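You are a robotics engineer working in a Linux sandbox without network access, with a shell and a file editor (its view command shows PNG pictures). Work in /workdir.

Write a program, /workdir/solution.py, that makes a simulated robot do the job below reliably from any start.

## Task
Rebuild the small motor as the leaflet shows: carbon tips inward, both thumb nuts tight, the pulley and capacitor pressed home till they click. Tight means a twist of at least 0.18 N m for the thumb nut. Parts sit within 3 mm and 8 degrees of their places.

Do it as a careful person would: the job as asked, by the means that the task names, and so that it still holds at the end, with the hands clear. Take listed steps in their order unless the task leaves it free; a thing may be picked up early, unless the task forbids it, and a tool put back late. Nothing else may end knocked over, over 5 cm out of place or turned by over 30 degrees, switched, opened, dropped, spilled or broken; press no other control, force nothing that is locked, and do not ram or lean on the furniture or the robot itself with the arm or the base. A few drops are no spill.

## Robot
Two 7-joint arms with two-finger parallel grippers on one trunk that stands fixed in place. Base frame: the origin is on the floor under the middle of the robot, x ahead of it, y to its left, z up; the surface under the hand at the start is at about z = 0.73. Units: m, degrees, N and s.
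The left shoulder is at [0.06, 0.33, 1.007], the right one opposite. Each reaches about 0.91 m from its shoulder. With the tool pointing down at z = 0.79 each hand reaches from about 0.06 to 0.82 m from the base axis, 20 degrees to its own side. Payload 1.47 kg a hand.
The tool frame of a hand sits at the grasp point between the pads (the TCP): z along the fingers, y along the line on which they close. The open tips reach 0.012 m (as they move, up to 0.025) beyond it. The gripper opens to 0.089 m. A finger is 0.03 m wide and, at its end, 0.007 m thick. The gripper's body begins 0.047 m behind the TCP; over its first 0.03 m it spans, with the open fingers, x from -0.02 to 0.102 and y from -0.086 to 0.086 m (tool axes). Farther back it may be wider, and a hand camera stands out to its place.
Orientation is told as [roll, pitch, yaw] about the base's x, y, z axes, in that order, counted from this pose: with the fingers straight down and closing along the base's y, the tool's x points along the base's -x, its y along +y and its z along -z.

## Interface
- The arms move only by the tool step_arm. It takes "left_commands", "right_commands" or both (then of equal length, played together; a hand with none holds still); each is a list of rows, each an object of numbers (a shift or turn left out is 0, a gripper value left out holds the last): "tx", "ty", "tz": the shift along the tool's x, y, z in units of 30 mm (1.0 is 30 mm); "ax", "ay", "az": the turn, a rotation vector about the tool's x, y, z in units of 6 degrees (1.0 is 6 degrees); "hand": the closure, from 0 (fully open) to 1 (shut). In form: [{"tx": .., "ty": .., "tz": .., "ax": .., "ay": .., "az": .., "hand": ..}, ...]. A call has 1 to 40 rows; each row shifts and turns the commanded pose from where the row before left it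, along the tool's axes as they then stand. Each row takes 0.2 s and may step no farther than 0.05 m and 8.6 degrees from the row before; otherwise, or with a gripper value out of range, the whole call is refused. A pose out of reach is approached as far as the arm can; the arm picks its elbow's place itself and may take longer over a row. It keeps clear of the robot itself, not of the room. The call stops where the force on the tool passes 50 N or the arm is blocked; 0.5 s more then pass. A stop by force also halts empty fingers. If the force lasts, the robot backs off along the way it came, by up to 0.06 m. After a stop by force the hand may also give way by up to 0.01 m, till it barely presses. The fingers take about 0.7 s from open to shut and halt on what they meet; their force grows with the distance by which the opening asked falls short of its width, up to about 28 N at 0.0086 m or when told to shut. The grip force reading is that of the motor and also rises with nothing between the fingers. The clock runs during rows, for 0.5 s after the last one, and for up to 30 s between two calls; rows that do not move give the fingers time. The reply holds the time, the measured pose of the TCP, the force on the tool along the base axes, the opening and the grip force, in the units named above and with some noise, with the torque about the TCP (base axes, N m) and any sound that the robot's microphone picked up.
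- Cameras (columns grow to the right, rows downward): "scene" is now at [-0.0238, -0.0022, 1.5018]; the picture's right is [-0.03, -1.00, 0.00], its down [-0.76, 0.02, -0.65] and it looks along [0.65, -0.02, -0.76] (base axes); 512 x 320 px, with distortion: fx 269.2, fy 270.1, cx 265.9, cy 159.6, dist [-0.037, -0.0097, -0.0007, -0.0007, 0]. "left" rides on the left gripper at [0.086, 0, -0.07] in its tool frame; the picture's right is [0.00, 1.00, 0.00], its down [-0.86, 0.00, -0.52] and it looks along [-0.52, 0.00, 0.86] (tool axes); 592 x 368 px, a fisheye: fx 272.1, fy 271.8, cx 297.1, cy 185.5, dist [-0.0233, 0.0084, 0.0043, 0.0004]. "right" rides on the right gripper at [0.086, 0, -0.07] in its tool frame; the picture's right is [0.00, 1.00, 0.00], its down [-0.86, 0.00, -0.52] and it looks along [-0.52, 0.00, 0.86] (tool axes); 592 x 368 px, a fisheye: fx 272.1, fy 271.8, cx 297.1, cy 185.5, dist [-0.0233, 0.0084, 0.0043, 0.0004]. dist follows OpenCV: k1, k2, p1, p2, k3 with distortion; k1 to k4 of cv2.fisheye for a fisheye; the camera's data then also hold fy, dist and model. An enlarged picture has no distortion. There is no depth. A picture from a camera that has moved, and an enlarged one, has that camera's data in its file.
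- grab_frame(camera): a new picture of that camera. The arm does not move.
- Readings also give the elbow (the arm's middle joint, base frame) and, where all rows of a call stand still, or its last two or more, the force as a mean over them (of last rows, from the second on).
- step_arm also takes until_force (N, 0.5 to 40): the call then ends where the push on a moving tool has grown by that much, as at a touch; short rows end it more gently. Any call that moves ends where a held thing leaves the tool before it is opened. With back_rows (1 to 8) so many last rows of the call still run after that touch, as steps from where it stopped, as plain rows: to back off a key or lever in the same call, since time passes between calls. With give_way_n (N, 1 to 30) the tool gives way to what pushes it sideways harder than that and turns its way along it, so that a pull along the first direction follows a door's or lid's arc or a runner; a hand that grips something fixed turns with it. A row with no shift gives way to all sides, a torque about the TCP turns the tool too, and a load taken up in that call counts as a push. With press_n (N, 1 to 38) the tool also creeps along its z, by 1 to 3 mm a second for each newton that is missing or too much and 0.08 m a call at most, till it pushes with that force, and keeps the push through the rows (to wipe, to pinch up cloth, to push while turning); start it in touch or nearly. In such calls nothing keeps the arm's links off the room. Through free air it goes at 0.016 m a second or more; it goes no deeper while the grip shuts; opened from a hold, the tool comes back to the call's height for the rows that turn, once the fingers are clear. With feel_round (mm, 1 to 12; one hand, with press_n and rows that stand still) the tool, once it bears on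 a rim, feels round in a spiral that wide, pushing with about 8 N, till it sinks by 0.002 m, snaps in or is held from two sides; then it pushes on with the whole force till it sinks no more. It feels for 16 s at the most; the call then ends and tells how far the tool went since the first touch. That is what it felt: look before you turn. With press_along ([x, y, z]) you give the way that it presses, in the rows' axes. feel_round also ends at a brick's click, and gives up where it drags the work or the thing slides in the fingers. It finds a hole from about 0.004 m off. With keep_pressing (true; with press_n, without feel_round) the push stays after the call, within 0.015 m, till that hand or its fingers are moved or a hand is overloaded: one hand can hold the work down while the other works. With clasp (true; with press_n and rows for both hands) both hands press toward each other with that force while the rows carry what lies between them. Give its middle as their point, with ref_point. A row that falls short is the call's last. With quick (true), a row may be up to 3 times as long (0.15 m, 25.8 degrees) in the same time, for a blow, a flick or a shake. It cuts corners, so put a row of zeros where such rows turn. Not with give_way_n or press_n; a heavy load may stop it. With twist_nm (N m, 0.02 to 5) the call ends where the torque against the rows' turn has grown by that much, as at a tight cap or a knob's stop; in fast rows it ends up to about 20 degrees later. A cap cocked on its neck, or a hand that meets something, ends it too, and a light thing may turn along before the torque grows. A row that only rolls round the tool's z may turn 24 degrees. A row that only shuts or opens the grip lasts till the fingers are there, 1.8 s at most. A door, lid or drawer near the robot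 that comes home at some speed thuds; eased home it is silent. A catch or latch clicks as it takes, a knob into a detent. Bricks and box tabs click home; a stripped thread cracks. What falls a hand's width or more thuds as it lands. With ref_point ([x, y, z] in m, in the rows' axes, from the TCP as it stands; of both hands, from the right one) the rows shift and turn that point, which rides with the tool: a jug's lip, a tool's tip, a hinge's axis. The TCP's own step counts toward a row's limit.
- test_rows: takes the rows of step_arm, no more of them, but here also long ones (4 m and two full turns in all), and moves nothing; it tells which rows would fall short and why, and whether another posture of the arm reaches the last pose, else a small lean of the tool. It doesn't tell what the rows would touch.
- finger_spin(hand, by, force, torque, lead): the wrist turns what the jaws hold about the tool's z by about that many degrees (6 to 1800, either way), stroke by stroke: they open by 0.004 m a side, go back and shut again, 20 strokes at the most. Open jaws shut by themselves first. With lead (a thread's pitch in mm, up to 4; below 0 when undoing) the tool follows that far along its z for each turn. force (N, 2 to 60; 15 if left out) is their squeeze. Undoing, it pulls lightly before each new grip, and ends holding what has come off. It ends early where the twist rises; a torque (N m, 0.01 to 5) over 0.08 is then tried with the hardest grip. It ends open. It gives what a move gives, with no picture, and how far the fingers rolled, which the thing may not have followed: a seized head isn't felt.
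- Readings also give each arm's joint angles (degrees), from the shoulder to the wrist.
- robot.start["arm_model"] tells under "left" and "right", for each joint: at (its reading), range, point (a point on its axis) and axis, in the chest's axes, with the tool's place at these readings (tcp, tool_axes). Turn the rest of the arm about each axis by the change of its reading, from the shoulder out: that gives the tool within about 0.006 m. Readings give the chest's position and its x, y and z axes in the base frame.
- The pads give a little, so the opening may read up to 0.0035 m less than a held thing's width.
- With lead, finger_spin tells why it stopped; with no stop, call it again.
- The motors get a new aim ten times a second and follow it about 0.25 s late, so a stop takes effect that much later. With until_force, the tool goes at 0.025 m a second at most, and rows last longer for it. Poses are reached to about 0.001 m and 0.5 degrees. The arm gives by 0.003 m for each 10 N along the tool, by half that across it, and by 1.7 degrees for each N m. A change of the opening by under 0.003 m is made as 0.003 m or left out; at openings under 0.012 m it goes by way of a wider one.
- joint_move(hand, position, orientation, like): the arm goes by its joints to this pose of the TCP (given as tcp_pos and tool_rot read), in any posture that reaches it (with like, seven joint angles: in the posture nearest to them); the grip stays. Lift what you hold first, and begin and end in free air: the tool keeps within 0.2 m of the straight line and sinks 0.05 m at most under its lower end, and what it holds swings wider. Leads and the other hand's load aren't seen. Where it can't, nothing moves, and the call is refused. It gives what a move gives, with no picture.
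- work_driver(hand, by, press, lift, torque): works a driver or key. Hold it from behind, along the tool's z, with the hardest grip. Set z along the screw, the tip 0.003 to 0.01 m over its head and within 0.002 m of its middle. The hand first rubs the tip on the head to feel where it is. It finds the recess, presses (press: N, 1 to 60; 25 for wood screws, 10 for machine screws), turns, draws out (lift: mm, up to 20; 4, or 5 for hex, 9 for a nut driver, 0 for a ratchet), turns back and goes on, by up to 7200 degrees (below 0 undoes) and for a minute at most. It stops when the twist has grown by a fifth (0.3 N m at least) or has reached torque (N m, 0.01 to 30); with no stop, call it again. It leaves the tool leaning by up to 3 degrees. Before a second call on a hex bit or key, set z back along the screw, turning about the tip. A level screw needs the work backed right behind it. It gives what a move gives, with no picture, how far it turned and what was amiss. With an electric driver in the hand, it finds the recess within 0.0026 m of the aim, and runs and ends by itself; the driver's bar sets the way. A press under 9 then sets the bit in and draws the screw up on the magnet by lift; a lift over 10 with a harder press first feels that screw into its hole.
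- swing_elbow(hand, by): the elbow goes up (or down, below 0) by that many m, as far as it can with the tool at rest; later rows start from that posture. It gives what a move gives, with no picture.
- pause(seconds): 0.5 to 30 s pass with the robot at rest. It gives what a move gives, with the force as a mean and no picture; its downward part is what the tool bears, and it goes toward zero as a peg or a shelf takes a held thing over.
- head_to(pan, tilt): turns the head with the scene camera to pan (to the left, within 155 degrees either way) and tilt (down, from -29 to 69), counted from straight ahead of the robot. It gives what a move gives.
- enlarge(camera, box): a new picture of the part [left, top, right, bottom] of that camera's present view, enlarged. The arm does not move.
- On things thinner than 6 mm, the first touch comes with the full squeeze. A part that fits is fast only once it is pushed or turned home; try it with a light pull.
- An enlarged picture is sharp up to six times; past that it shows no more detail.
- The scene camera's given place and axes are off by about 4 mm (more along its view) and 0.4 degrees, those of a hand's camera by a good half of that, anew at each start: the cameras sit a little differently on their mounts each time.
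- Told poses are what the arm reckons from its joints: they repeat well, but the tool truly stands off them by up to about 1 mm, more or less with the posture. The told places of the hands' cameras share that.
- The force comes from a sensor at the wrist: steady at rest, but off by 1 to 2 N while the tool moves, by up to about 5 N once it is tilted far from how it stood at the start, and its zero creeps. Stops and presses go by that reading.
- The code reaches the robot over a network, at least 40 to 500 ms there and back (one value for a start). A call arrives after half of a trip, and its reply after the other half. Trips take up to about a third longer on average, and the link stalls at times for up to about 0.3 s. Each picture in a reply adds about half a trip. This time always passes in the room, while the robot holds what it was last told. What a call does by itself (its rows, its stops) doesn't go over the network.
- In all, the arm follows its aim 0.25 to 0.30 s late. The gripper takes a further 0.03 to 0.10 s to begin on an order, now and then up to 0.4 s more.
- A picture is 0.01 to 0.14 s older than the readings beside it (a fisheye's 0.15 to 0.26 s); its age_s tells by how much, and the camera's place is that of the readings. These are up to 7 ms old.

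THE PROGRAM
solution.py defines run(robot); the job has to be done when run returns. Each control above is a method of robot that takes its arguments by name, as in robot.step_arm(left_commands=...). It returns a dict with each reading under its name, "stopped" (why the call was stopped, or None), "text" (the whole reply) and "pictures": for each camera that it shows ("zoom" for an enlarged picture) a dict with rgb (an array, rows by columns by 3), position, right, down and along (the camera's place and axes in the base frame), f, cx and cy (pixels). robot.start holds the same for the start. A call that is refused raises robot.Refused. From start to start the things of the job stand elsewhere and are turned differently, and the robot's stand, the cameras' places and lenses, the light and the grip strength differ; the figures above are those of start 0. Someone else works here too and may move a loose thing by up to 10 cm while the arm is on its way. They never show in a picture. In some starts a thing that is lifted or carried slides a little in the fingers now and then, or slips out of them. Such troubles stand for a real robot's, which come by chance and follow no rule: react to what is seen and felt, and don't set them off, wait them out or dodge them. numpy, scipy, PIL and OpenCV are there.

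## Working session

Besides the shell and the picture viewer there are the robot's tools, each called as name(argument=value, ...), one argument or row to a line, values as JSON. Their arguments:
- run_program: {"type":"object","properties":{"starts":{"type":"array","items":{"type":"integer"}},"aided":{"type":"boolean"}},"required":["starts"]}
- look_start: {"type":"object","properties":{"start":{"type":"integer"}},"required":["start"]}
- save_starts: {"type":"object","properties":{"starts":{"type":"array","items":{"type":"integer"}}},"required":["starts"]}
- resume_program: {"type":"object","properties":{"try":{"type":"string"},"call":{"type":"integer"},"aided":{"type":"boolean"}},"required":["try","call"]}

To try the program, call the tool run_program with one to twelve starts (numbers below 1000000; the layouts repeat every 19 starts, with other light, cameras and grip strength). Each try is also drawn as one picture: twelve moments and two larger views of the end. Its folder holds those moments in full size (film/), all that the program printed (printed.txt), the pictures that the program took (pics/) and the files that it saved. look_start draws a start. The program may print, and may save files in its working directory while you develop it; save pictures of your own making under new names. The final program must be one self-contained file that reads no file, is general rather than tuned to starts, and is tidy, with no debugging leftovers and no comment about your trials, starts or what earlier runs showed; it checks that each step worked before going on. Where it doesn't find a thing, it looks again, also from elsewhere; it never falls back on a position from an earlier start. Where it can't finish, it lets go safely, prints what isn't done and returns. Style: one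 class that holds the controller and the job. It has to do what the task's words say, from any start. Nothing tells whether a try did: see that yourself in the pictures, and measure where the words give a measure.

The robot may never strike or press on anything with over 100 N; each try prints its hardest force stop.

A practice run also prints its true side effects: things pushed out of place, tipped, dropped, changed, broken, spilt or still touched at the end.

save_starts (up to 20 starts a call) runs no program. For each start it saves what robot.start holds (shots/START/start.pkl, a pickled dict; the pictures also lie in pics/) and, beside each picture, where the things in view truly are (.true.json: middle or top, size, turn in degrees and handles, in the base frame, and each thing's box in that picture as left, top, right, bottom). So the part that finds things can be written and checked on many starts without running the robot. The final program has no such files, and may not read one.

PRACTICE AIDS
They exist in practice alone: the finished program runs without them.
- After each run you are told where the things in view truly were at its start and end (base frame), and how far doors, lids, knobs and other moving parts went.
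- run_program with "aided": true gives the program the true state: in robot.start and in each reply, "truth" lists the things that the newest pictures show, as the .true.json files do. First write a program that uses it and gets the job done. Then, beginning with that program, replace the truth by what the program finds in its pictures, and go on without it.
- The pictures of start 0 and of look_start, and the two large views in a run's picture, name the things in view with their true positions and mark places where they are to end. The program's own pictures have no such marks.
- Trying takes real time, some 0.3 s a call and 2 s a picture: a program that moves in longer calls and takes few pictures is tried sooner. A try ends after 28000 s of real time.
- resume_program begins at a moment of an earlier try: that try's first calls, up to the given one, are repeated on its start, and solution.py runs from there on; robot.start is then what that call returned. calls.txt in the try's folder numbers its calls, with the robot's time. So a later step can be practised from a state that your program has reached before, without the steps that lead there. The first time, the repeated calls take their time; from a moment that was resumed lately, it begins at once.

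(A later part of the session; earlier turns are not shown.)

```bash
cd /workdir; sed -n 420,865p dev/g_job.py
```

```text
        part.T, part.score = T, fit.score

    def inspect(self, arm, part, next_tool):
        """Look at a loose part on the slant, to see how it lies."""
        middle = middle_of(part)
        self.travel(arm, self.slanting_viewpoint(arm, part, next_tool))
        view = self.look(arm, middle + at_height(circle_points(part.shape.radius + 45, n=8), 0))
        fit = locate(part.shape, part.T, self.seeing(view, part), 16)
        if not fit or fit.score < 0.75:
            self.doubts.append((part.kind, middle, min(0.8 - fit.score, 0.3) if fit else 0.3))
            self.loose = [other for other in self.loose if other is not part]
            raise RuntimeError(f"the {part.kind} is not where it was")
        self.note(part, fit, view, afresh=True)

    def sight(self, arm):
        """Measure how the held part sits in the fingers."""
        part = arm.load
        if not self.holds(arm):
            raise RuntimeError(f"the {part.kind} has slipped out of the fingers")
        part.T, pinch, centre = arm.tool @ part.grip, arm.tool @ part.pinch, pose(part.shape.middle)
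        view = self.seeing(self.close_up(arm, part, 8), part)
        fit = fit_held(part.shape, part.T, view, pinch)
        if fit.support < 0.35:
            raise RuntimeError(f"the {part.kind} does not show in the fingers")
        seen, taken = (fit.T @ centre, trusted(part.shape, fit, view, 0.012)), arm.tool @ part.taken @ centre
        known = belief_about(pinch, taken, (1.5, 0.5, 0.6), (0.7, 4, 0.7))
        if surprise(*seen, taken, known) > 3.5:
            known = belief_about(pinch, taken, (8, 0.5, 8), (1.5, 20, 1.5))
        part.T = merged(*seen, taken, known)[0] @ inverse(centre)
        part.grip = inverse(arm.tool) @ part.T

    def register(self, arm):
        """Measure the base, and with it the motor; gives the view, with how well it bears the base out."""
        base, load = self.base, [arm.load] if arm.load else []
        points = np.vstack([carry(item.T, thinned(item.shape.skin, 80)) for item in (base, *self.built)])
        view = self.look(arm, points)
        starts = [shifted(base.T, by) for by in (0 * X, 2 * X, -2 * X, 2 * Y, -2 * Y)]
        fit = self.fit_base(starts, self.seeing(view, base, *load))
        if fit.support < 0.35:
            view = self.look(arm, points + 110 * unit((points - middle_of(base)) * (1, 1, 0)))
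            rotations = [turn(Z, yaw) @ base.T[:3, :3] for yaw in range(-45, 46, 3)]
            elsewhere = self.fit_base(match_templates(base.shape, view, middle_of(base), BASE_TOP - 12, 110, rotations), view)
            fit = elsewhere if elsewhere.support > max(fit.support, 0.4) else fit
        if fit.support < 0.3:
            raise RuntimeError("the base is not where it was")
        base.T, view.support = fit.T, fit.support
        for item in self.built:
            item.T = base.T @ item.local
        return view

    def fit_base(self, starts, view):
        """The first good fit of the base from these starts, or else the best."""
        fits = []
        for T in starts:
            fits.append(sharp_fit(self.base.shape, T, [view], belief((2, 2, 0.5), 0.15, 1), on_table(T), (3.0, 2.0, 1.2, 0.7, 0.5)))
            if fits[-1].support > 0.7:
                break
        return max(fits, key=lambda fit: fit.support, default=SimpleNamespace(support=0.0))

    def seated(self, arm, part):
        """Whether the part shows at its place, from where the hand is or else on the slant; in a pocket, from both at once.

        A holder that has been jolted out of its pocket meanwhile counts as built in no longer."""
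        pocketed, first = part.kind in ("holder", "bearing"), self.register(arm)
        before, part.T = self.base.T, self.base.T @ part.local
        if not pocketed and sits_at(part.shape, part.T, [self.seeing(first, part)]):
            return True
        self.travel(arm, self.slanting_viewpoint(arm, part, arm.tool))
        views = [self.register(arm)] + pocketed * [first]
        first.T, part.T = self.base.T @ inverse(before) @ first.T, self.base.T @ part.local
        sits = lambda item: sits_at(item.shape, item.T, [self.seeing(view, item, part) for view in views])
        self.built = [item for item in self.built if not item.kind == part.kind == "holder" or sits(item)]
        return sits(part)

    # ------------------------------------------------------------ planning

    def rate(self, part, T, holds, slacks=(4.5, 2.5, 10), drop=0.0, rise=40.0, near=None):
        shoulders = {name: arm.shoulder for name, arm in self.arms.items()}
        return rate_grasps(part.kind, T, holds, self.things(part), shoulders, slacks, drop, rise, self.misses, near)

    def motor_top(self):
        return max(carry(item.T, item.shape.skin)[:, 2].max() for item in (self.base, *self.built))

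    def rate_place(self, part, place, holds, drop):
        target = self.base.T @ place.local
        leaves = self.rate(part, target, holds, place.slacks, drop, self.motor_top() + 12 - target[2, 3])
        for leave in leaves:
            leave.final = True
            if place.fastening == "thread" and not spins_true(leave.hold):
                leave.cost = np.inf
        return leaves

    def free_spots(self, part):
        """Bare, flat places in front of the base and to each side of it, where the part can be set down."""
        ground = height_map(self.things(part), self.base.T[:2, 3], 750, TABLE, (0,), 5.0)
        heights = ground.layers[0].reshape(ground.size, -1)
        points = np.dstack([ground.origin + ground.cell * (np.moveaxis(np.indices(heights.shape), 0, -1) + 0.5), heights])
        inland = np.zeros(heights.shape, np.uint8)
        cv2.fillConvexPoly(inland, np.int32((self.table[:, ::-1] - ground.origin[::-1]) / ground.cell), 1)
        flat = cv2.morphologyEx(heights, cv2.MORPH_GRADIENT, np.ones((3, 3))) < 1
        room = ground.cell * ndimage.distance_transform_edt(flat & (inland > 0) & (heights < self.level_at(points) + 1))
        merits = [np.minimum(room, 100) - 0.15 * norm(points - carry(self.base.T, seed)) for seed in ((0, -120, 0), (-300, 0, 0), (300, 0, 0))]
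        best = {np.unravel_index(merit.argmax(), merit.shape) for merit in merits}
        return [points[index] for index in best if room[index] > min(part.shape.radius + 5, room.max() - 1)]

    def stops(self, part, holds):
        """The leavings for each way in which the part can rest on each free spot; a fall, a topple or a roll costs more."""
        found, shape = [], part.shape
        for spot, R in itertools.product(self.free_spots(part), attitudes(shape.rests, 45)):
            T = pose(spot - R @ shape.middle, R)
            T = shifted(T, (spot[2] - foot(shape, T)) * Z)
            rolls = part.kind not in PERIODS and abs(R[2, 2]) < 0.5
            topples = carry(T, shape.middle)[2] > spot[2] + 45 or all(angle_between(R[2], usual[2]) > 1 for usual, _ in shape.usual)
            risk = 8 * topples + 3 * rolls * abs(R[1, 2]) * (within(self.table, spot) < 130)
            found.append(self.rate(part, T, holds, (4.5,), 10.0))
            for leave in found[-1]:
                leave.cost += risk + 0.5 * leave.lift
        return found

    def plan(self, part, place, near=None):
        """The cost, taking and leaving that best bring the part on towards its place; near is the taking planned before.

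        Where no way shows, there is no leaving, and the taking is only a pose to look from."""
        holds = grasps(part.kind)
        takes, leaves = self.rate(part, part.T, holds, near=near), self.rate_place(part, place, holds, place.drop)
        best = best_pair(takes, leaves)
        if near and best[0] > REGRASP + 4:
            part.detours = part.detours or detours(self.stops(part, holds), leaves)
            best = min(best, best_pair(takes, part.detours), key=lambda pair: pair[0])
        if best[0] < np.inf:
            return best
        arm = self.nearer_arm(middle_of(part))
        return 20.0, SimpleNamespace(hand=arm.name, tool=self.viewpoint(arm, middle_of(part), 0, 10), opening=WIDEST), None

    def present_hold(self, arm):
        return SimpleNamespace(**{**vars(arm.load.hold), "T": inverse(arm.load.grip)})

    # ------------------------------------------------------------ handling

    def holds(self, arm):
        """Whether the fingers are still kept apart by their load."""
        return arm.width > arm.opening + 3

    def hover(self, part, place):
        """Measure the part from two sides, ending above it; gives the taking and the leaving."""
        _, take, _ = self.plan(part, place)
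        self.inspect(self.arms[take.hand], part, take.tool)
        _, take, leave = self.plan(part, place, take)
        for _ in range(4):
            arm = self.arms[take.hand]
            arm.opening = take.opening
            top = carry(part.T, part.shape.skin)[:, 2].max()
            self.misses.append(take)
            self.travel(arm, shifted(take.tool, max(35, top + 35 - take.tool[2, 3]) * Z) if leave else take.tool)
            view = self.seeing(self.close_up(arm, part, 12), part)
            fit = follow_up(part.shape, part.T, view, 12)
            if fit.score < 0.7:
                break
            self.misses.pop()
            self.note(part, fit, view)
            poised, (_, take, leave) = leave is not None, self.plan(part, place, take)
            if not leave:
                raise RuntimeError(f"no way shows to take the {part.kind}")
            if poised and take.hand == arm.name and norm(difference(take.tool, arm.aim)[3:]) < 0.15:
                return take, leave
        raise RuntimeError(f"the {part.kind} does not lie as it did")

    def pick(self, part, take, leave):
        """Come down round the part and close the fingers on it."""
        arm = self.arms[take.hand]
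        arm.opening = take.opening
        self.misses.append(take)
        self.settle_at(arm, shifted(take.tool, (arm.aim[2, 3] - take.tool[2, 3]) * Z), 1.0)
        near, end = shifted(take.tool, 3 * Z), shifted(take.tool, -4 * take.hold.grazing * Z)
        if self.drive(arm, between(arm.aim, near, 5) + between(near, end, 1.5), until_force=6)["stopped"]:
            if arm.tool[2, 3] > take.tool[2, 3] + 2.5:
                raise RuntimeError(f"the fingers met something on their way to the {part.kind}")
            room = -0.8 if take.hold.grazing else fingertip(take.hold.width) - fingertip(take.opening)
            self.glide(arm, shifted(arm.tool, room * Z))
        self.grip(arm, take.hold.width - (6 if take.hold.grazing else 10))
        if not -4 < arm.width - take.hold.width < 2:
            self.grip(arm, take.opening)
            raise RuntimeError(f"the fingers did not close on the {part.kind}")
        planned, up = inverse(take.tool) @ part.T, unit(arm.tool[2, :3] * (1, 0, 1))
        leave.part, part.hold = leave.tool @ planned, take.hold
        part.grip = part.taken = shifted(planned, (inverse(arm.tool) @ take.tool)[:3, 3] * (1, 0, 1))
        part.pinch = pose(carry(inverse(take.hold.T), take.hold.pivot), np.c_[np.cross(Y, up), Y, up])
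        self.misses.pop()
        self.loose = [other for other in self.loose if other is not part]
        arm.load = part

    def release(self, arm, opening):
        """Stop pressing, open the fingers, and draw the hand straight up."""
        if arm.tool[2, 3] > arm.aim[2, 3] + 0.5:
            self.glide(arm, shifted(arm.aim, (arm.tool[2, 3] + 0.3 - arm.aim[2, 3]) * Z))
        self.grip(arm, opening)
        arm.load = None
        self.glide(arm, within_reach(arm.shoulder, self.raised(arm, arm.aim[None])[0]), 25, still=2)

    def set_down(self, arm, leave):
        """Lay the held part on a free spot, by feel."""
        part, near = arm.load, shifted(leave.tool, (leave.lift + 7) * Z)
        self.travel(arm, shifted(near, 30 * Z), still=1)
        self.drive(arm, between(arm.aim, near, 4) + between(near, shifted(near, -9 * Z), 1.2), until_force=4)
        part.T, held = arm.tool @ part.grip, self.holds(arm)
        part.T = shifted(part.T, -self.headroom(part.shape, part.T) * Z)
        self.release(arm, leave.opening)
        if not held:
            raise RuntimeError(f"the {part.kind} has slipped out of the fingers")
        self.loose.append(part)

    def lower(self, arm, seat, place, end, free):
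        """Lower the held part by feel towards end mm above its seat, easing it where it binds; gives how far above it stays."""
        for _ in range(4):
            heights = [arm.aim[2, 3] - seat[2, 3]]
            while len(heights) == 1 or heights[-1] > end:
                slow = any(-4 < heights[-1] - gate < 8 for gate in (*place.gates, end))
                heights.append(max(heights[-1] - (1.5 if slow else 5), end))
            stopped = self.drive(arm, [shifted(seat, height * self.base.T[:3, 2]) for height in heights[1:]], until_force=6)["stopped"]
            short = arm.tool[2, 3] - seat[2, 3]
            if not stopped or not max(place.entered, end + 1.5) < short < place.gates[0] - 7:
                break
            seat = shifted(seat, (arm.tool[:3, 3] - seat[:3, 3] + np.clip(0.15 * (arm.force - free), -0.8, 0.8)) * (1, 1, 0))
        return short

    def lookouts(self, arm, above):
        """Poses beside this one from which the camera sees the base past the fingers, their load and the motor; the best first."""
        points, ahead = carry(self.base.T, at_height(circle_points(1, n=24) * (70, 56), 0)), unit(np.cross(above[:3, 1], -Z))

        def drawbacks(tool):
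            camera, load = tool @ CAMERA, planes_at(tool @ arm.load.grip, arm.load.shape.planes)
            rows = np.array([raw_pixel(self.lenses[arm.name], camera, point)[1] for point in points])
            unseen = hidden(points, camera[:3, 3], np.concatenate([finger_planes(tool, arm.width), load])) | (np.abs(rows - 184) > 175)
            screened = unseen | hidden(points, camera[:3, 3], solids_of(self.built))
            return (max(unseen.mean(), 0.3) + 1.5 * max(screened.mean(), 0.55) + norm(tool[:3, 3] - above[:3, 3]) / 500
                    + min(strain(arm.shoulder, tool), 6) / 15)

        shifts = itertools.product((25, 60, 95, 130, 180), (0, -60, 60, -110, 110))
        return sorted((within_reach(arm.shoulder, shifted(above, np.cross(Z, ahead) * aside - ahead * back)) for back, aside in shifts),
                      key=drawbacks)

    def look_out(self, arm, above):
        """Measure the base from beside this pose, and where it shows poorly, from elsewhere."""
        best, *others = self.lookouts(arm, above)
        self.travel(arm, best)
        with contextlib.suppress(RuntimeError):
            if self.register(arm).support > 0.4:
                return
        self.travel(arm, next(tool for tool in others if norm(tool[:3, 3] - best[:3, 3]) > 65))
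        self.register(arm)

    def come_over(self, arm, leave, place):
        """Bring the held part over the motor, measure both, and plan anew if it has slid in the fingers; gives the leaving."""
        part = arm.load
        for _ in range(3):
            local = inverse(self.base.T) @ leave.part
            above = shifted(leave.tool, (self.motor_top() + 10 - foot(part.shape, leave.part)) * Z)
            self.look_out(arm, above)
            self.sight(arm)
            slid = difference(leave.tool @ part.grip @ pose(part.shape.middle), leave.part @ pose(part.shape.middle))
            if norm(slid[:3]) < 3 and norm(slid[3:]) < 0.1:
                part.local = local
                return leave
            leaves = self.rate_place(part, place, [self.present_hold(arm)], place.drop and place.drop + 3)
            leave = next(leave for leave in leaves if leave.hand == arm.name)
            if leave.cost == np.inf:
                break
        raise RuntimeError(f"the {part.kind} has slid too far in the fingers")

    def insert(self, arm, leave, place):
        """Lower the held part onto its seat; where it balks, measure it again and try a little to one side."""
        part = arm.load
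        for attempt, (ahead, aside) in enumerate(PROBES):
            if attempt:
                self.sight(arm)
            seat = self.base.T @ part.local @ inverse(part.grip)
            across = unit(seat[:3, 1] * (1, 1, 0))
            seat = shifted(seat, ahead * np.cross(across, Z) + aside * across)
            if not attempt:
                self.glide(arm, shifted(seat, (arm.aim[2, 3] - seat[2, 3]) * Z), still=1)
            poised = shifted(seat, (place.gates[0] + 6) * self.base.T[:3, 2])
            if arm.aim[2, 3] > poised[2, 3] + 15 and self.drive(arm, between(arm.aim, poised, 5), until_force=8)["stopped"]:
                break
            self.settle_at(arm, poised)
            self.clicked, free = False, arm.force
            short = self.lower(arm, seat, place, leave.lift if leave.lift > 0.5 else -2, free)
            entered = short < max(place.entered, leave.lift + 1.3, min(place.entered + 0.6 * attempt, 6.5))
            if not self.holds(arm):
                raise RuntimeError(f"the {part.kind} has slipped out of the fingers")
            if entered and (place.fastening != "click" or self.press_home(arm, free)):
                return
            self.glide(arm, shifted(arm.aim, (seat[2, 3] + place.gates[0] + 6 - arm.aim[2, 3]) * Z), 5, still=1)
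        self.misses.append(leave)
        raise RuntimeError(f"the {part.kind} does not go home")

    def press_home(self, arm, free):
        """Press the held part down; whether it has clicked, or else withstands a light pull."""
        for force in (30, 38):
            if not self.clicked:
                self.drive(arm, [arm.aim] * 10, press_n=force, press_along=(-arm.aim[2, :3]).tolist())
                arm.aim = arm.tool
        for _ in range(9):
            if self.clicked or arm.force[2] < free[2] - 6:
                return True
            self.glide(arm, shifted(arm.aim, 2 * Z))
        return False

    def on_thread(self, part, place):
        """Whether the part is a nut that stands on its stud already, where it can only be turned."""
        T = inverse(self.base.T @ place.local) @ part.T
        return place.fastening == "thread" and norm(T[:2, 3]) < 4 and T[2, 3] < place.entered and angle_between(T[:3, 2], Z) < 10

    def over_stud(self, arm, place, tips):
        """The tool's pose on the stud's axis, rolled as it is now, with the fingertips this far above the base."""
        upright = pose(carry(self.base.T, (*place.local[:2, 3], tips + fingertip(arm.load.hold.width))),
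                       aligning(arm.tool[:3, 2], -self.base.T[:3, 2]) @ arm.tool[:3, :3])
        return leaning_out(arm.shoulder, upright, carry(self.base.T, (*place.local[:2, 3], tips + 3)))

    def screw_down(self, arm, place):
        """Spin the nut down its stud till it is tight; whether it has made all its turns on the way."""
        rolled, stalls = 0, 0
        for call in range(8):
            astray = difference(arm.tool, self.over_stud(arm, place, 129))
            if call or norm(astray[:2]) > 1.8 or norm(astray[3:]) > 0.07:
                self.grip(arm, 34)
                self.settle_at(arm, self.over_stud(arm, place, 126 if call else 129), 0.6)
            reply = self.call("finger_spin", hand=arm.name, by=1800, force=15, torque=0.3, lead=1.0)
            arm.aim, arm.opening = arm.tool, 34
            rolled += abs(reply.get("fingers rolled", 0))
            stalls = stalls + 1 if "twist" in (reply["stopped"] or "") else 0
            if stalls > 1 or (stalls and rolled > 1900):
                return rolled > 1900
        raise RuntimeError("the nut does not come tight")

    def enter(self, part):
        part.T, part.score = self.base.T @ part.local, 1.0
        self.built.append(part)
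        self.setbacks, self.misses = 0, []

    def put(self, arm, leave, place):
        """Set the held part in its place and fasten it if it is of that kind; whether it then sits."""
        part = arm.load
        if self.on_thread(part, place):
            part.local = place.local
        else:
            leave = self.come_over(arm, leave, place)
            self.insert(arm, leave, place)
        fast = self.screw_down(arm, place) if place.fastening == "thread" else place.fastening and self.clicked
        self.release(arm, max(leave.opening, arm.opening))
        if fast or self.seated(arm, part):
            return True
        self.misses.append(leave)
        self.loose.append(part)
        return False

    # ------------------------------------------------------------ the whole job

    def prepare(self):
        for arm in self.arms.values():
            self.park(arm)
        self.find_fixtures()
        for arm in self.arms.values():
            self.calibrate_hand(arm)
        views = self.survey()
        self.calibrate_head(views)
        self.find_parts(views, set(KINDS), self.level_at)
        self.prepared = True

    def fit(self, place):
        """Do one step of the leaflet; the part is taken anew where it has to be held otherwise, or has come to sit askew."""
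        parts = [part for part in self.loose if part.kind == place.kind]
        if not parts:
            raise RuntimeError(f"no {place.kind} is to be seen")
        part = min(parts, key=lambda part: self.plan(part, place)[0] + 20 * (part.score < SURE) - 50 * self.on_motor(middle_of(part)))
        for _ in range(6):
            take, leave = self.hover(part, place)
            self.pick(part, take, leave)
            if not leave.final:
                self.set_down(self.arms[take.hand], leave)
            elif self.put(self.arms[take.hand], leave, place):
                return self.enter(part)
        raise RuntimeError(f"the {part.kind} can't be brought to sit in its place")

    def on_motor(self, point):
        return bool((np.abs(carry(inverse(self.base.T), point)[:2]) < (75, 60)).all())

    def free_hands(self):
        """Set down whatever a hand still holds."""
        for arm in self.arms.values():
            arm.aim = arm.tool
            if arm.load and self.holds(arm):
                stops = self.stops(arm.load, [self.present_hold(arm), arm.load.hold])
                leave = min((leave for leave in itertools.chain(*stops) if leave.hand == arm.name), key=lambda leave: leave.cost)
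                if leave.cost == np.inf:
                    raise RuntimeError(f"there is no room to set the {arm.load.kind} down")
                self.set_down(arm, leave)
            arm.load = None

    def recover(self):
        """After a setback: free the hands, and find anew all parts that are not where they were."""
        place = self.to_do()[0]
        self.free_hands()
        views = self.survey()
        self.loose = [part for part in self.loose if part.kind != place.kind and any(still_there(part.shape, part.T, view) for view in views)]
        self.find_parts(views, {kind for kind in KINDS if self.lacking(kind)}, self.level_at)
        for part in [part for part in self.loose if part.kind == place.kind and part.score < SURE + 0.12]:
            with contextlib.suppress(RuntimeError):
                arm = self.nearer_arm(middle_of(part))
                self.inspect(arm, part, tool_at(arm.shoulder, middle_of(part), -Z, 0))
        if self.lacking(place.kind):
            self.search_motor(place)
            self.search_table(place.kind)

    def withdraw(self):
        """Let go of any load on firm ground, and take both hands clear of the work."""
        with contextlib.suppress(*SETBACKS):
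            self.free_hands()
        for arm in self.arms.values():
            with contextlib.suppress(*SETBACKS):
                if arm.load:
                    self.drive(arm, between(arm.aim, shifted(arm.aim, (TABLE - arm.aim[2, 3]) * Z), 4), until_force=5)
                    self.release(arm, arm.load.hold.width + 8)
                if not arm.parked:
                    self.park(arm)

    def run(self):
        trouble = None
        while self.to_do() and self.setbacks <= MOST_SETBACKS:
            try:
                if not self.prepared:
                    self.prepare()
                elif trouble:
                    self.recover()
                else:
                    self.fit(self.to_do()[0])
                trouble = None
            except SETBACKS as setback:
                trouble = setback
                self.setbacks += 1
        self.withdraw()
        if self.to_do():
            print(f"Not done, because {trouble}. Still to fit: {', '.join(place.kind for place in self.to_do())}.")


def run(robot):
    MotorBuilder(robot).run()
```

```bash
cd /workdir; cat dev/e_find.py
```

```text
# ---------------------------------------------------------------- finding things

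def paint_map(view, paint):
    """For each pixel, how surely it shows this paint and not the table or a board."""
    if paint not in view.cache:
        if "tones" not in view.cache:
            view.cache["tones"] = (tones(blurred(view, 0.7)) - view.tint).astype(np.float32)
        likeness = {name: np.exp(-0.5 * np.sum(((view.cache["tones"] - COLOURS[name][0]) / COLOURS[name][1]) ** 2, -1))
                    for name in {paint, "green", "wood"}}
        view.cache[paint] = (likeness[paint] / (sum(likeness.values()) + 0.1)).astype(np.float32)
    return view.cache[paint]


def edge_field(view, sigma):
    """The direction of the edges near each pixel, as a vector at twice their angle."""
    image = blurred(view, 0.7)
    gx, gy = (cv2.Sobel(image, cv2.CV_32F, *order) / 8 / (norm(image)[..., None] + 60) for order in ((1, 0), (0, 1)))
    field = np.dstack([np.sum(gx * gx - gy * gy, 2), np.sum(2 * gx * gy, 2), np.sum(gx * gx + gy * gy, 2)])
    field = cv2.GaussianBlur(field / np.sqrt(field[..., 2:] + 1e-5), (0, 0), sigma)
    return field[..., :2] / (field[..., 2:] + 0.015)


def thinned(values, most):
    return values[np.linspace(0, len(values) - 1, most).astype(int)] if len(values) > most else values


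def seen_spots(shape, T, view):
    """Pixels and paints of the shape's surface as the view should show it, each paint weighed by its area."""
    eye = carry(inverse(T), view.T[:3, 3])
    facing = np.sum(unit(eye - shape.spots) * shape.spot_normals, 1)
    chosen = thinned(np.flatnonzero(facing > 0.2), 120)
    chosen = chosen[~hidden(shape.spots[chosen], eye, shape.planes)]
    world = carry(T, shape.spots[chosen])
    pixels, paints = project(view, world)[0], shape.paints[chosen]
    shown = in_frame(view, pixels, 0) & ~hidden(world, view.T[:3, 3], view.blockers)
    weights = facing[chosen][shown] / np.sqrt(np.bincount(paints[shown], facing[chosen][shown])[paints[shown]])
    return pixels[shown], paints[shown], weights / max(weights.sum(), 1e-6)


def colour_match(shape, T, view):
    pixels, paints, weights = seen_spots(shape, T, view)
    columns, rows = np.round(pixels).astype(int).T
    return float(sum(paint_map(view, PAINTS[k])[rows, columns] @ (weights * (paints == k)) for k in set(paints)))


def spill(shape, T, view):
    """How much the shape's telling paint goes on beyond its outline, as it wouldn't round the real thing."""
    pixels, depth = project(view, carry(T, thinned(shape.skin, 300)))
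    mask = np.zeros(view.rgb.shape[:2], np.uint8)
    cv2.fillConvexPoly(mask, cv2.convexHull(np.round(pixels).astype(np.int32)), 1)
    away = cv2.distanceTransform(1 - mask, cv2.DIST_L2, 3) * depth.mean() / view.f
    ring = np.argwhere((away > 2) & (away < 5))
    if not len(ring):
        return 0.0
    ring = thinned(ring, 150)
    shown = ~hidden(view.T[:3, 3] + ray(view, ring[:, ::-1]) * (depth.max() + 60), view.T[:3, 3], view.blockers)
    return float(np.mean(paint_map(view, shape.mark)[tuple(ring.T)] * shown))


def attitudes(rests, step=7.5):
    """The rotations in which a shape with these rests may lie on a level top."""
    return [turn(Z, yaw) @ R for R, period in rests for yaw in np.arange(0, max(period, 1), step)]


def foot(shape, T):
    """The height of the shape's lowest point."""
    return carry(T, shape.skin)[:, 2].min()


def tipped(R, yaws=(-12, 0, 12)):
    """R and the rotations near it in which a part leans on an edge, a peg or another part."""
    return [R] + [turn(turn(Z, way) @ X, tilt) @ turn(Z, yaw) @ R for tilt in (13, 27, 41) for way in range(0, 360, 45) for yaw in yaws]


def grain_for(shape):
    return float(max(np.clip(shape.radius / 22, 0.7, 1.8), shape.radius / 45))


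def match_templates(shape, view, point, level, spread, rotations, keep=3):
    """The poses within spread of the point, resting at this level, whose outlines and colours suit the view best."""
    grain = grain_for(shape)
    crop = cropped(view, point, 1.25 * shape.radius + spread + 4, grain)
    size, reach = len(crop.rgb), int(spread / grain)
    field = edge_field(crop, 1.1).reshape(-1, 2)
    field = field[:, 0] + 1j * field[:, 1]
    steps = np.array(list(itertools.product(range(-reach, reach + 1), repeat=2)))
    steps = steps[norm(steps) <= reach + 0.5]
    index = lambda pixels: np.clip(np.round(pixels).astype(int) @ (1, size) + (steps @ (1, size))[:, None], 0, size * size - 1)
    middle, found = np.full(2, (size - 1) / 2), []
    for R in rotations:
        height = level - np.min((shape.skin - shape.middle) @ R[2])
        T = pose(on_level(crop, middle, height) - R @ shape.middle, R)
        points, tangents, shown = seen_edges(shape, T, crop, 260)
        if shown.sum() < 10:
            continue
        world = carry(T, points[shown])
        normals = image_normals(crop, world, tangents[shown] @ R.T)[0] @ (1, 1j)
        scores = (field[index(project(crop, world)[0])] @ np.conj(normals ** 2).astype(np.complex64)).real / (len(world) + 8)
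        pixels, paints, weights = seen_spots(shape, T, crop)
        for k in set(paints):
            scores += 0.6 * paint_map(crop, PAINTS[k]).ravel()[index(pixels[paints == k])] @ weights[paints == k]
        best = scores.argmax()
        found.append((scores[best], pose(on_level(crop, middle + steps[best], height) - R @ shape.middle, R)))
    chosen = []
    for _, T in sorted(found, key=lambda entry: -entry[0]):
        if len(chosen) < keep and all(norm(difference(T, other)[3:]) > 0.3 for other in chosen):
            chosen.append(T)
    return chosen


def blobs(shape, view, level):
    """Where the shape's telling paint stands out in the view: points at this level, the strongest first."""
    scale = view.f / norm(on_level(view, view.centre, level) - view.T[:3, 3])
    paint = paint_map(view, shape.mark)
    sigma = max(1.0, 0.4 * min(shape.radius, 35) * scale)
    gathered = cv2.GaussianBlur(paint, (0, 0), sigma) - cv2.GaussianBlur(paint, (0, 0), 2.5 * sigma)
    rows, columns = np.nonzero((gathered == ndimage.maximum_filter(gathered, int(3 * sigma) | 1)) & (gathered > 0.045))
    return on_level(view, np.c_[columns, rows][np.argsort(-gathered[rows, columns])], level)


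def judge(shape, T, view):
    """How well the view bears out this pose: about 1 for a clear match, under 0.7 for none."""
    crop = cropped(view, carry(T, shape.middle), 1.25 * shape.radius + 6, 0.7 * grain_for(shape))
    points, tangents, shown = seen_edges(shape, T, crop)
    world = carry(T, points[shown])
    inside = in_frame(view, project(view, world)[0])
    if inside.sum() < 10:
        return 0.0
    normals = image_normals(crop, world, tangents[shown] @ T[:3, :3].T)[0] @ (1, 1j)
    field = sample(edge_field(crop, 0.9), project(crop, world)[0][:, None])[:, 0] @ (1, 1j)
    edges = np.sum((field * np.conj(normals ** 2)).real * inside) / (len(world) + 8)
    return float(edges + 0.6 * colour_match(shape, T, crop) - (0.6 * spill(shape, T, crop) if shape.mark else 0))


def settle(shape, T, view, prior):
    """A matched template drawn onto the picture's edges, and its score."""
    grain = grain_for(shape)
    crop = cropped(view, carry(T, shape.middle), 1.25 * shape.radius + 10, 0.5 * grain)
    T = fit_pose(shape, T, [crop], (2.5 * grain, 1.5 * grain, grain), prior).T
    return judge(shape, T, view), T


def still_there(shape, T, view):
    """Whether the view bears out the shape where it was found before."""
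    middle = carry(T, shape.middle)
    if not in_frame(view, project(view, middle)[0]):
        return False
    score, now = settle(shape, T, view, belief((3, 3, 1), 3))
    return score > 0.75 and norm(carry(now, shape.middle) - middle) < 5


def table_outline(view, level):
    """The corners of the table top, which shows as the largest field of green and wood."""
    mask = (paint_map(view, "green") + paint_map(view, "wood") > 0.6).astype(np.uint8)
    _, labels, stats, _ = cv2.connectedComponentsWithStats(cv2.morphologyEx(mask, cv2.MORPH_OPEN, np.ones((3, 3))))
    green = np.bincount(labels.ravel(), (paint_map(view, "green") > 0.6).ravel())
    pixels = np.argwhere(np.isin(labels, 1 + np.flatnonzero(green[1:] > 0.1 * green[1:].max())))[:, ::-1]
    return cv2.boxPoints(cv2.minAreaRect(on_level(view, pixels, level)[:, :2].astype(np.float32)))


def find_fixtures(view, level):
    """The poses of the two boards, the base between them and the leaflet behind it; None where one doesn't show."""
    mask = cv2.morphologyEx((paint_map(view, "wood") > 0.5).astype(np.uint8), cv2.MORPH_OPEN, np.ones((5, 5)))
    _, _, stats, middles = cv2.connectedComponentsWithStats(mask)
    table = table_outline(view, level)
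    middles = [p for p in on_level(view, middles[1 + np.argsort(-stats[1:, 4])], level) if within(table, p) > 60][:2]
    if len(middles) < 2:
        return None
    left, right = sorted(middles, key=lambda p: -p[1])
    facing = [turn(Z, yaw) for yaw in np.arange(-135, -44, 3)]
    searches = {"left board": (left, 60, facing), "right board": (right, 60, facing),
                "base": ((left + right) / 2 + 40 * Z, 130, [turn(Z, yaw) for yaw in range(0, 360, 6)]),
                "leaflet": ((left + right) / 2 + (320, 0, 130), 260, [R @ turn(Z, 90) @ turn(X, 90) for R in facing])}
    found = {}
    for name, (point, spread, rotations) in searches.items():
        starts = match_templates(SHAPES[name], view, point, level, spread, rotations, 2)
        found[name] = max((settle(SHAPES[name], T, view, belief((15, 15, 0.5), 0.1, 5)) for T in starts), key=lambda entry: entry[0])
    return found


def within(polygon, point):
    """How far inside the polygon the point lies, seen from above."""
    return cv2.pointPolygonTest(np.asarray(polygon, np.float32), (float(point[0]), float(point[1])), True)


def find_kind(shape, rests, view, level_at, allowed):
    """Scores and poses of all that could be this part; level_at gives the height of the ground, allowed sifts places."""
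    found, tried = [], []
    possible = lambda point: allowed(point) and not hidden(point[None], view.T[:3, 3], view.fingers, -2)[0]
    lift = min(shape.middle[2], 60 if shape.radius > 60 else 35)
    for seed in blobs(shape, view, level_at(on_level(view, view.centre, TABLE)) + lift):
        if len(tried) >= 14 or not possible(seed) or any(norm(seed - other) < 0.5 * shape.radius for other in tried):
            continue
        tried.append(seed)
        for T in match_templates(shape, view, seed, level_at(seed), 0.6 * shape.radius + 3, attitudes(rests), 2):
            score, T = settle(shape, T, view, belief((8, 8, 1), 6, 8))
            if possible(carry(T, shape.middle)):
                found.append((score, T))
    return found


def find_leaning(shape, T, view):
    """Scores and poses of the shape where it leans on something, near a pose in which it matches poorly."""
    starts = match_templates(shape, view, carry(T, shape.middle), foot(shape, T), 0.3 * shape.radius + 3, tipped(T[:3, :3]))
    return [settle(shape, start, view, belief((8, 8, 2), 8)) for start in starts]


def same_place(shape, T, other_shape, other_T, eye):
    """Whether two finds are two readings of one thing: they lie in one another, or in one line of sight."""
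    middle, other = carry(T, shape.middle), carry(other_T, other_shape.middle)
    if norm(middle - other) > shape.radius + other_shape.radius + 10:
        return False
    inside = depth_in(planes_at(other_T, other_shape.planes), carry(T, thinned(shape.skin, 100))).max(1) > -0.5
    aside = norm(np.cross(unit(middle - eye), other - middle))
    return inside.mean() > 0.35 or aside < 0.55 * min(shape.radius, other_shape.radius)


def sharp_fit(shape, T, views, prior, anchor=None, reaches=(2.0, 1.2, 0.7, 0.45)):
    """A pose fitted to close views, with a score that counts colours and edges alike."""
    middle = carry(T, shape.middle)
    crops = [cropped(view, middle, 1.25 * shape.radius + 8, max(shape.radius / 170, project(view, middle)[1] / view.f)) for view in views]
    fit = fit_pose(shape, T, crops, reaches, prior, anchor)
    fit.score = 0.6 * np.mean([judge(shape, fit.T, view) for view in views]) + 0.6 * fit.support
    return fit


def explained(shape, T, view):
    """The length (mm) of the picture's edges that the shape accounts for in this pose."""
    grain = 0.35 * grain_for(shape)
    crop = cropped(view, carry(T, shape.middle), 1.25 * shape.radius + 4, grain)
    ridges = cv2.Canny(np.uint8(110 * np.log1p(np.clip(blurred(crop, 1.0), 0, 255) / 30)), 14, 28, L2gradient=True)
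    points, tangents, shown = seen_edges(shape, T, crop)
    ends = project(crop, carry(T, points[shown, None] + tangents[shown, None] * [[-1.2], [1.2]]))[0]
    mask = cv2.polylines(np.zeros_like(ridges), np.round(ends).astype(np.int32), False, 1, 3)
    return grain * np.count_nonzero(ridges * mask)


def best_reading(shape, fits, view):
    """Of several fits to one thing, that which suits the view and leaves the least of it unexplained."""
    lengths = np.array([explained(shape, fit.T, view) for fit in fits])
    return fits[np.argmax([fit.score for fit in fits] + 0.8 * lengths / max(lengths.max(), 1))]


def perched(shape, T):
    """Whether the shape at T stands on a narrow side."""
    return all(angle_between(R[2], T[2, :3]) > 50 for R, _ in shape.usual)


def locate(shape, T, view, spread):
    """The best fit of the shape within spread of T in a close view, or None; unlike T on or off a perch, it must show better."""
    groups = filter(None, ([rest for rest in shape.rests if perched(shape, rest[0]) == narrow] for narrow in (False, True)))
    fits = filter(None, (locate_resting(shape, rests, view, carry(T, shape.middle), foot(shape, T), spread) for rests in groups))
    return max(fits, key=lambda fit: fit.score + 0.15 * (perched(shape, fit.T) == perched(shape, T)), default=None)


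def locate_resting(shape, rests, view, point, level, spread):
    """The best fit of the shape within spread of the point, on or near one of these rests; or None."""
    resting = [T for rest in rests for T in match_templates(shape, view, point, level, spread, attitudes([rest]), 1)]
    starts = match_templates(shape, view, point, level, spread, attitudes(rests), 4)
    for T in list(starts):
        turned = any(period for R, period in rests if angle_between(R[2], T[2, :3]) < 45)
        starts += match_templates(shape, view, carry(T, shape.middle), level, 5, tipped(T[:3, :3], (-12, 0, 12) if turned else (0,)), 2)
    settled = sorted((settle(shape, T, view, belief(6, 12)) for T in starts), key=lambda entry: -entry[0])
    settled[4:] = [settle(shape, T, view, belief(6, 3)) for T in resting]
    fits = [sharp_fit(shape, T, [view], belief(6, 12)) for _, T in settled]
    if not fits:
        return None
    T = best_reading(shape, fits, view).T
    fits.append(sharp_fit(shape, levelled(shape, T, np.inf), [view], belief(6, 3)))
    for R in [turn(Z, flip) @ turn(Y, roll) for flip in (0, 180) for roll in (0, 90, 180, 270)][1:]:
        other_way = match_templates(shape, view, carry(T, shape.middle), foot(shape, T), 7, [T[:3, :3] @ R], 1)
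        fits += [sharp_fit(shape, start, [view], belief(6, 12)) for start in other_way]
    return best_reading(shape, fits, view)


def sight_spread(view, point, across, along):
    """The covariance of a point seen from the view; across is in mm, along a share of the distance."""
    sight = (point - view.T[:3, 3]) * along
    return np.outer(sight, sight) + across ** 2 * np.eye(3)


def trusted(shape, fit, view, along):
    """The information of a fit about the shape's middle, less what small errors of the shape and the camera spoil."""
    lever = np.eye(6)
    lever[:3, 3:] = np.cross(np.eye(3), fit.T[:3, :3] @ shape.middle).T
    spread = lever @ np.linalg.inv(fit.information) @ lever.T + np.diag([0, 0, 0, 1, 1, 1]) * (0.2 / shape.radius) ** 2
    spread[:3, :3] += sight_spread(view, carry(fit.T, shape.middle), 0.1, max(along, 0.22 / shape.radius))
    return np.linalg.inv(spread)


def follow_up(shape, T, view, spread):
    """The best fit of the shape in a close view, given its pose to within spread and a few degrees."""
    refine = lambda start: sharp_fit(shape, start, [view], belief(6, 2.5), reaches=(2.5, 2.0, 1.2, 0.7, 0.45))
    fits = [refine(T)]
    for rise in (0, 5, -5, 10, -10):
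        starts = match_templates(shape, view, carry(T, shape.middle) + rise * Z, foot(shape, T) + rise, spread, [T[:3, :3]], 1)
        fits += [refine(start) for start in starts]
        if max(fit.support for fit in fits) > 0.8:
            break
    return max(fits, key=lambda fit: fit.score)


def fit_held(shape, T, view, pinch):
    """The best fit of a part that may have swung or slid between the pads; pinch is their frame, with y across them."""
    moved = lambda swing, slide=0: shifted(pinch @ pose(R=turn(Y, swing)) @ inverse(pinch) @ T, -slide * Z)
    refine = lambda start, play: sharp_fit(shape, start, [view], belief_about(pinch, start, (3, 0.8, 3), (0.8, play, 0.8)),
                                           reaches=(2.5, 2, 1.2, 0.7, 0.45))
    best = refine(T, 1.0)
    merit = lambda fit: fit.score + fit.support
    if best.support < 0.88:
        starts = match_templates(shape, view, carry(T, shape.middle), foot(shape, T), 6, [T[:3, :3]])
        best = max([best] + [refine(start, 1.0) for start in starts], key=merit)
    if best.support < 0.88:
        best = max([best] + [refine(moved(*move), 3) for move in itertools.product((0, -1.5, 1.5, -5, 5), (0, 3, 6))], key=merit)
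    if best.support < 0.65:
        rotations = [moved(swing)[:3, :3] for swing in range(-36, 37, 4)]
        starts = match_templates(shape, view, carry(T, shape.middle), foot(shape, T), 0.3 * shape.radius + 6, rotations)
        best = max([best] + [refine(start, 5) for start in starts], key=merit)
    return best


def sits_at(shape, T, views):
    """Whether the views show the part seated at T, and not above it, askew or not at all; only two can tell aside from above."""
    middle, stereo = carry(T, shape.middle), len(views) > 1
    starts = [shifted(T, rise * Z) for rise in (0, 3, 6)]
    if stereo:
        starts += [pose(middle + 2 * Z, turn(axis, tilt)) @ pose(-middle) @ T for axis in T[:3, :2].T for tilt in (9, -9)]
    fits = [sharp_fit(shape, start, views, belief((1.5, 1.5, 2.5), 5) if stereo else belief((0.4, 0.4, 2.5), 2.5)) for start in starts]
    rise = lambda fit: carry(fit.T, shape.middle)[2] - middle[2]
    fit = max(fits, key=lambda fit: fit.score - (0.005 if stereo else 0.025) * abs(rise(fit)))
    level = angle_between(fit.T[:3, 2], T[:3, 2]) < max(4.5, 75 / shape.radius)
    return level and fit.score > (0.62 if shape.mark == "steel" else 0.85 if stereo else 0.75) and rise(fit) < (1.9 if stereo else 2.8)


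def levelled(shape, T, most=1.2):
    """T set exactly as the shape rests on a level top, if that moves its rim by so many mm at most."""
    ups = [R[2] for R, _ in shape.rests] + [Z, -Z]
    if any(period == ROUND for _, period in shape.rests):
        ups.append(unit(T[2, :3] * (1, 1, 0) + 1e-9))
    up = min(ups, key=lambda way: angle_between(way, T[2, :3]))
    if np.radians(angle_between(up, T[2, :3])) * shape.radius > most:
        return T
    middle = carry(T, shape.middle)
    return pose(middle, aligning(T[:3, :3] @ up, Z)) @ pose(-middle) @ T
```

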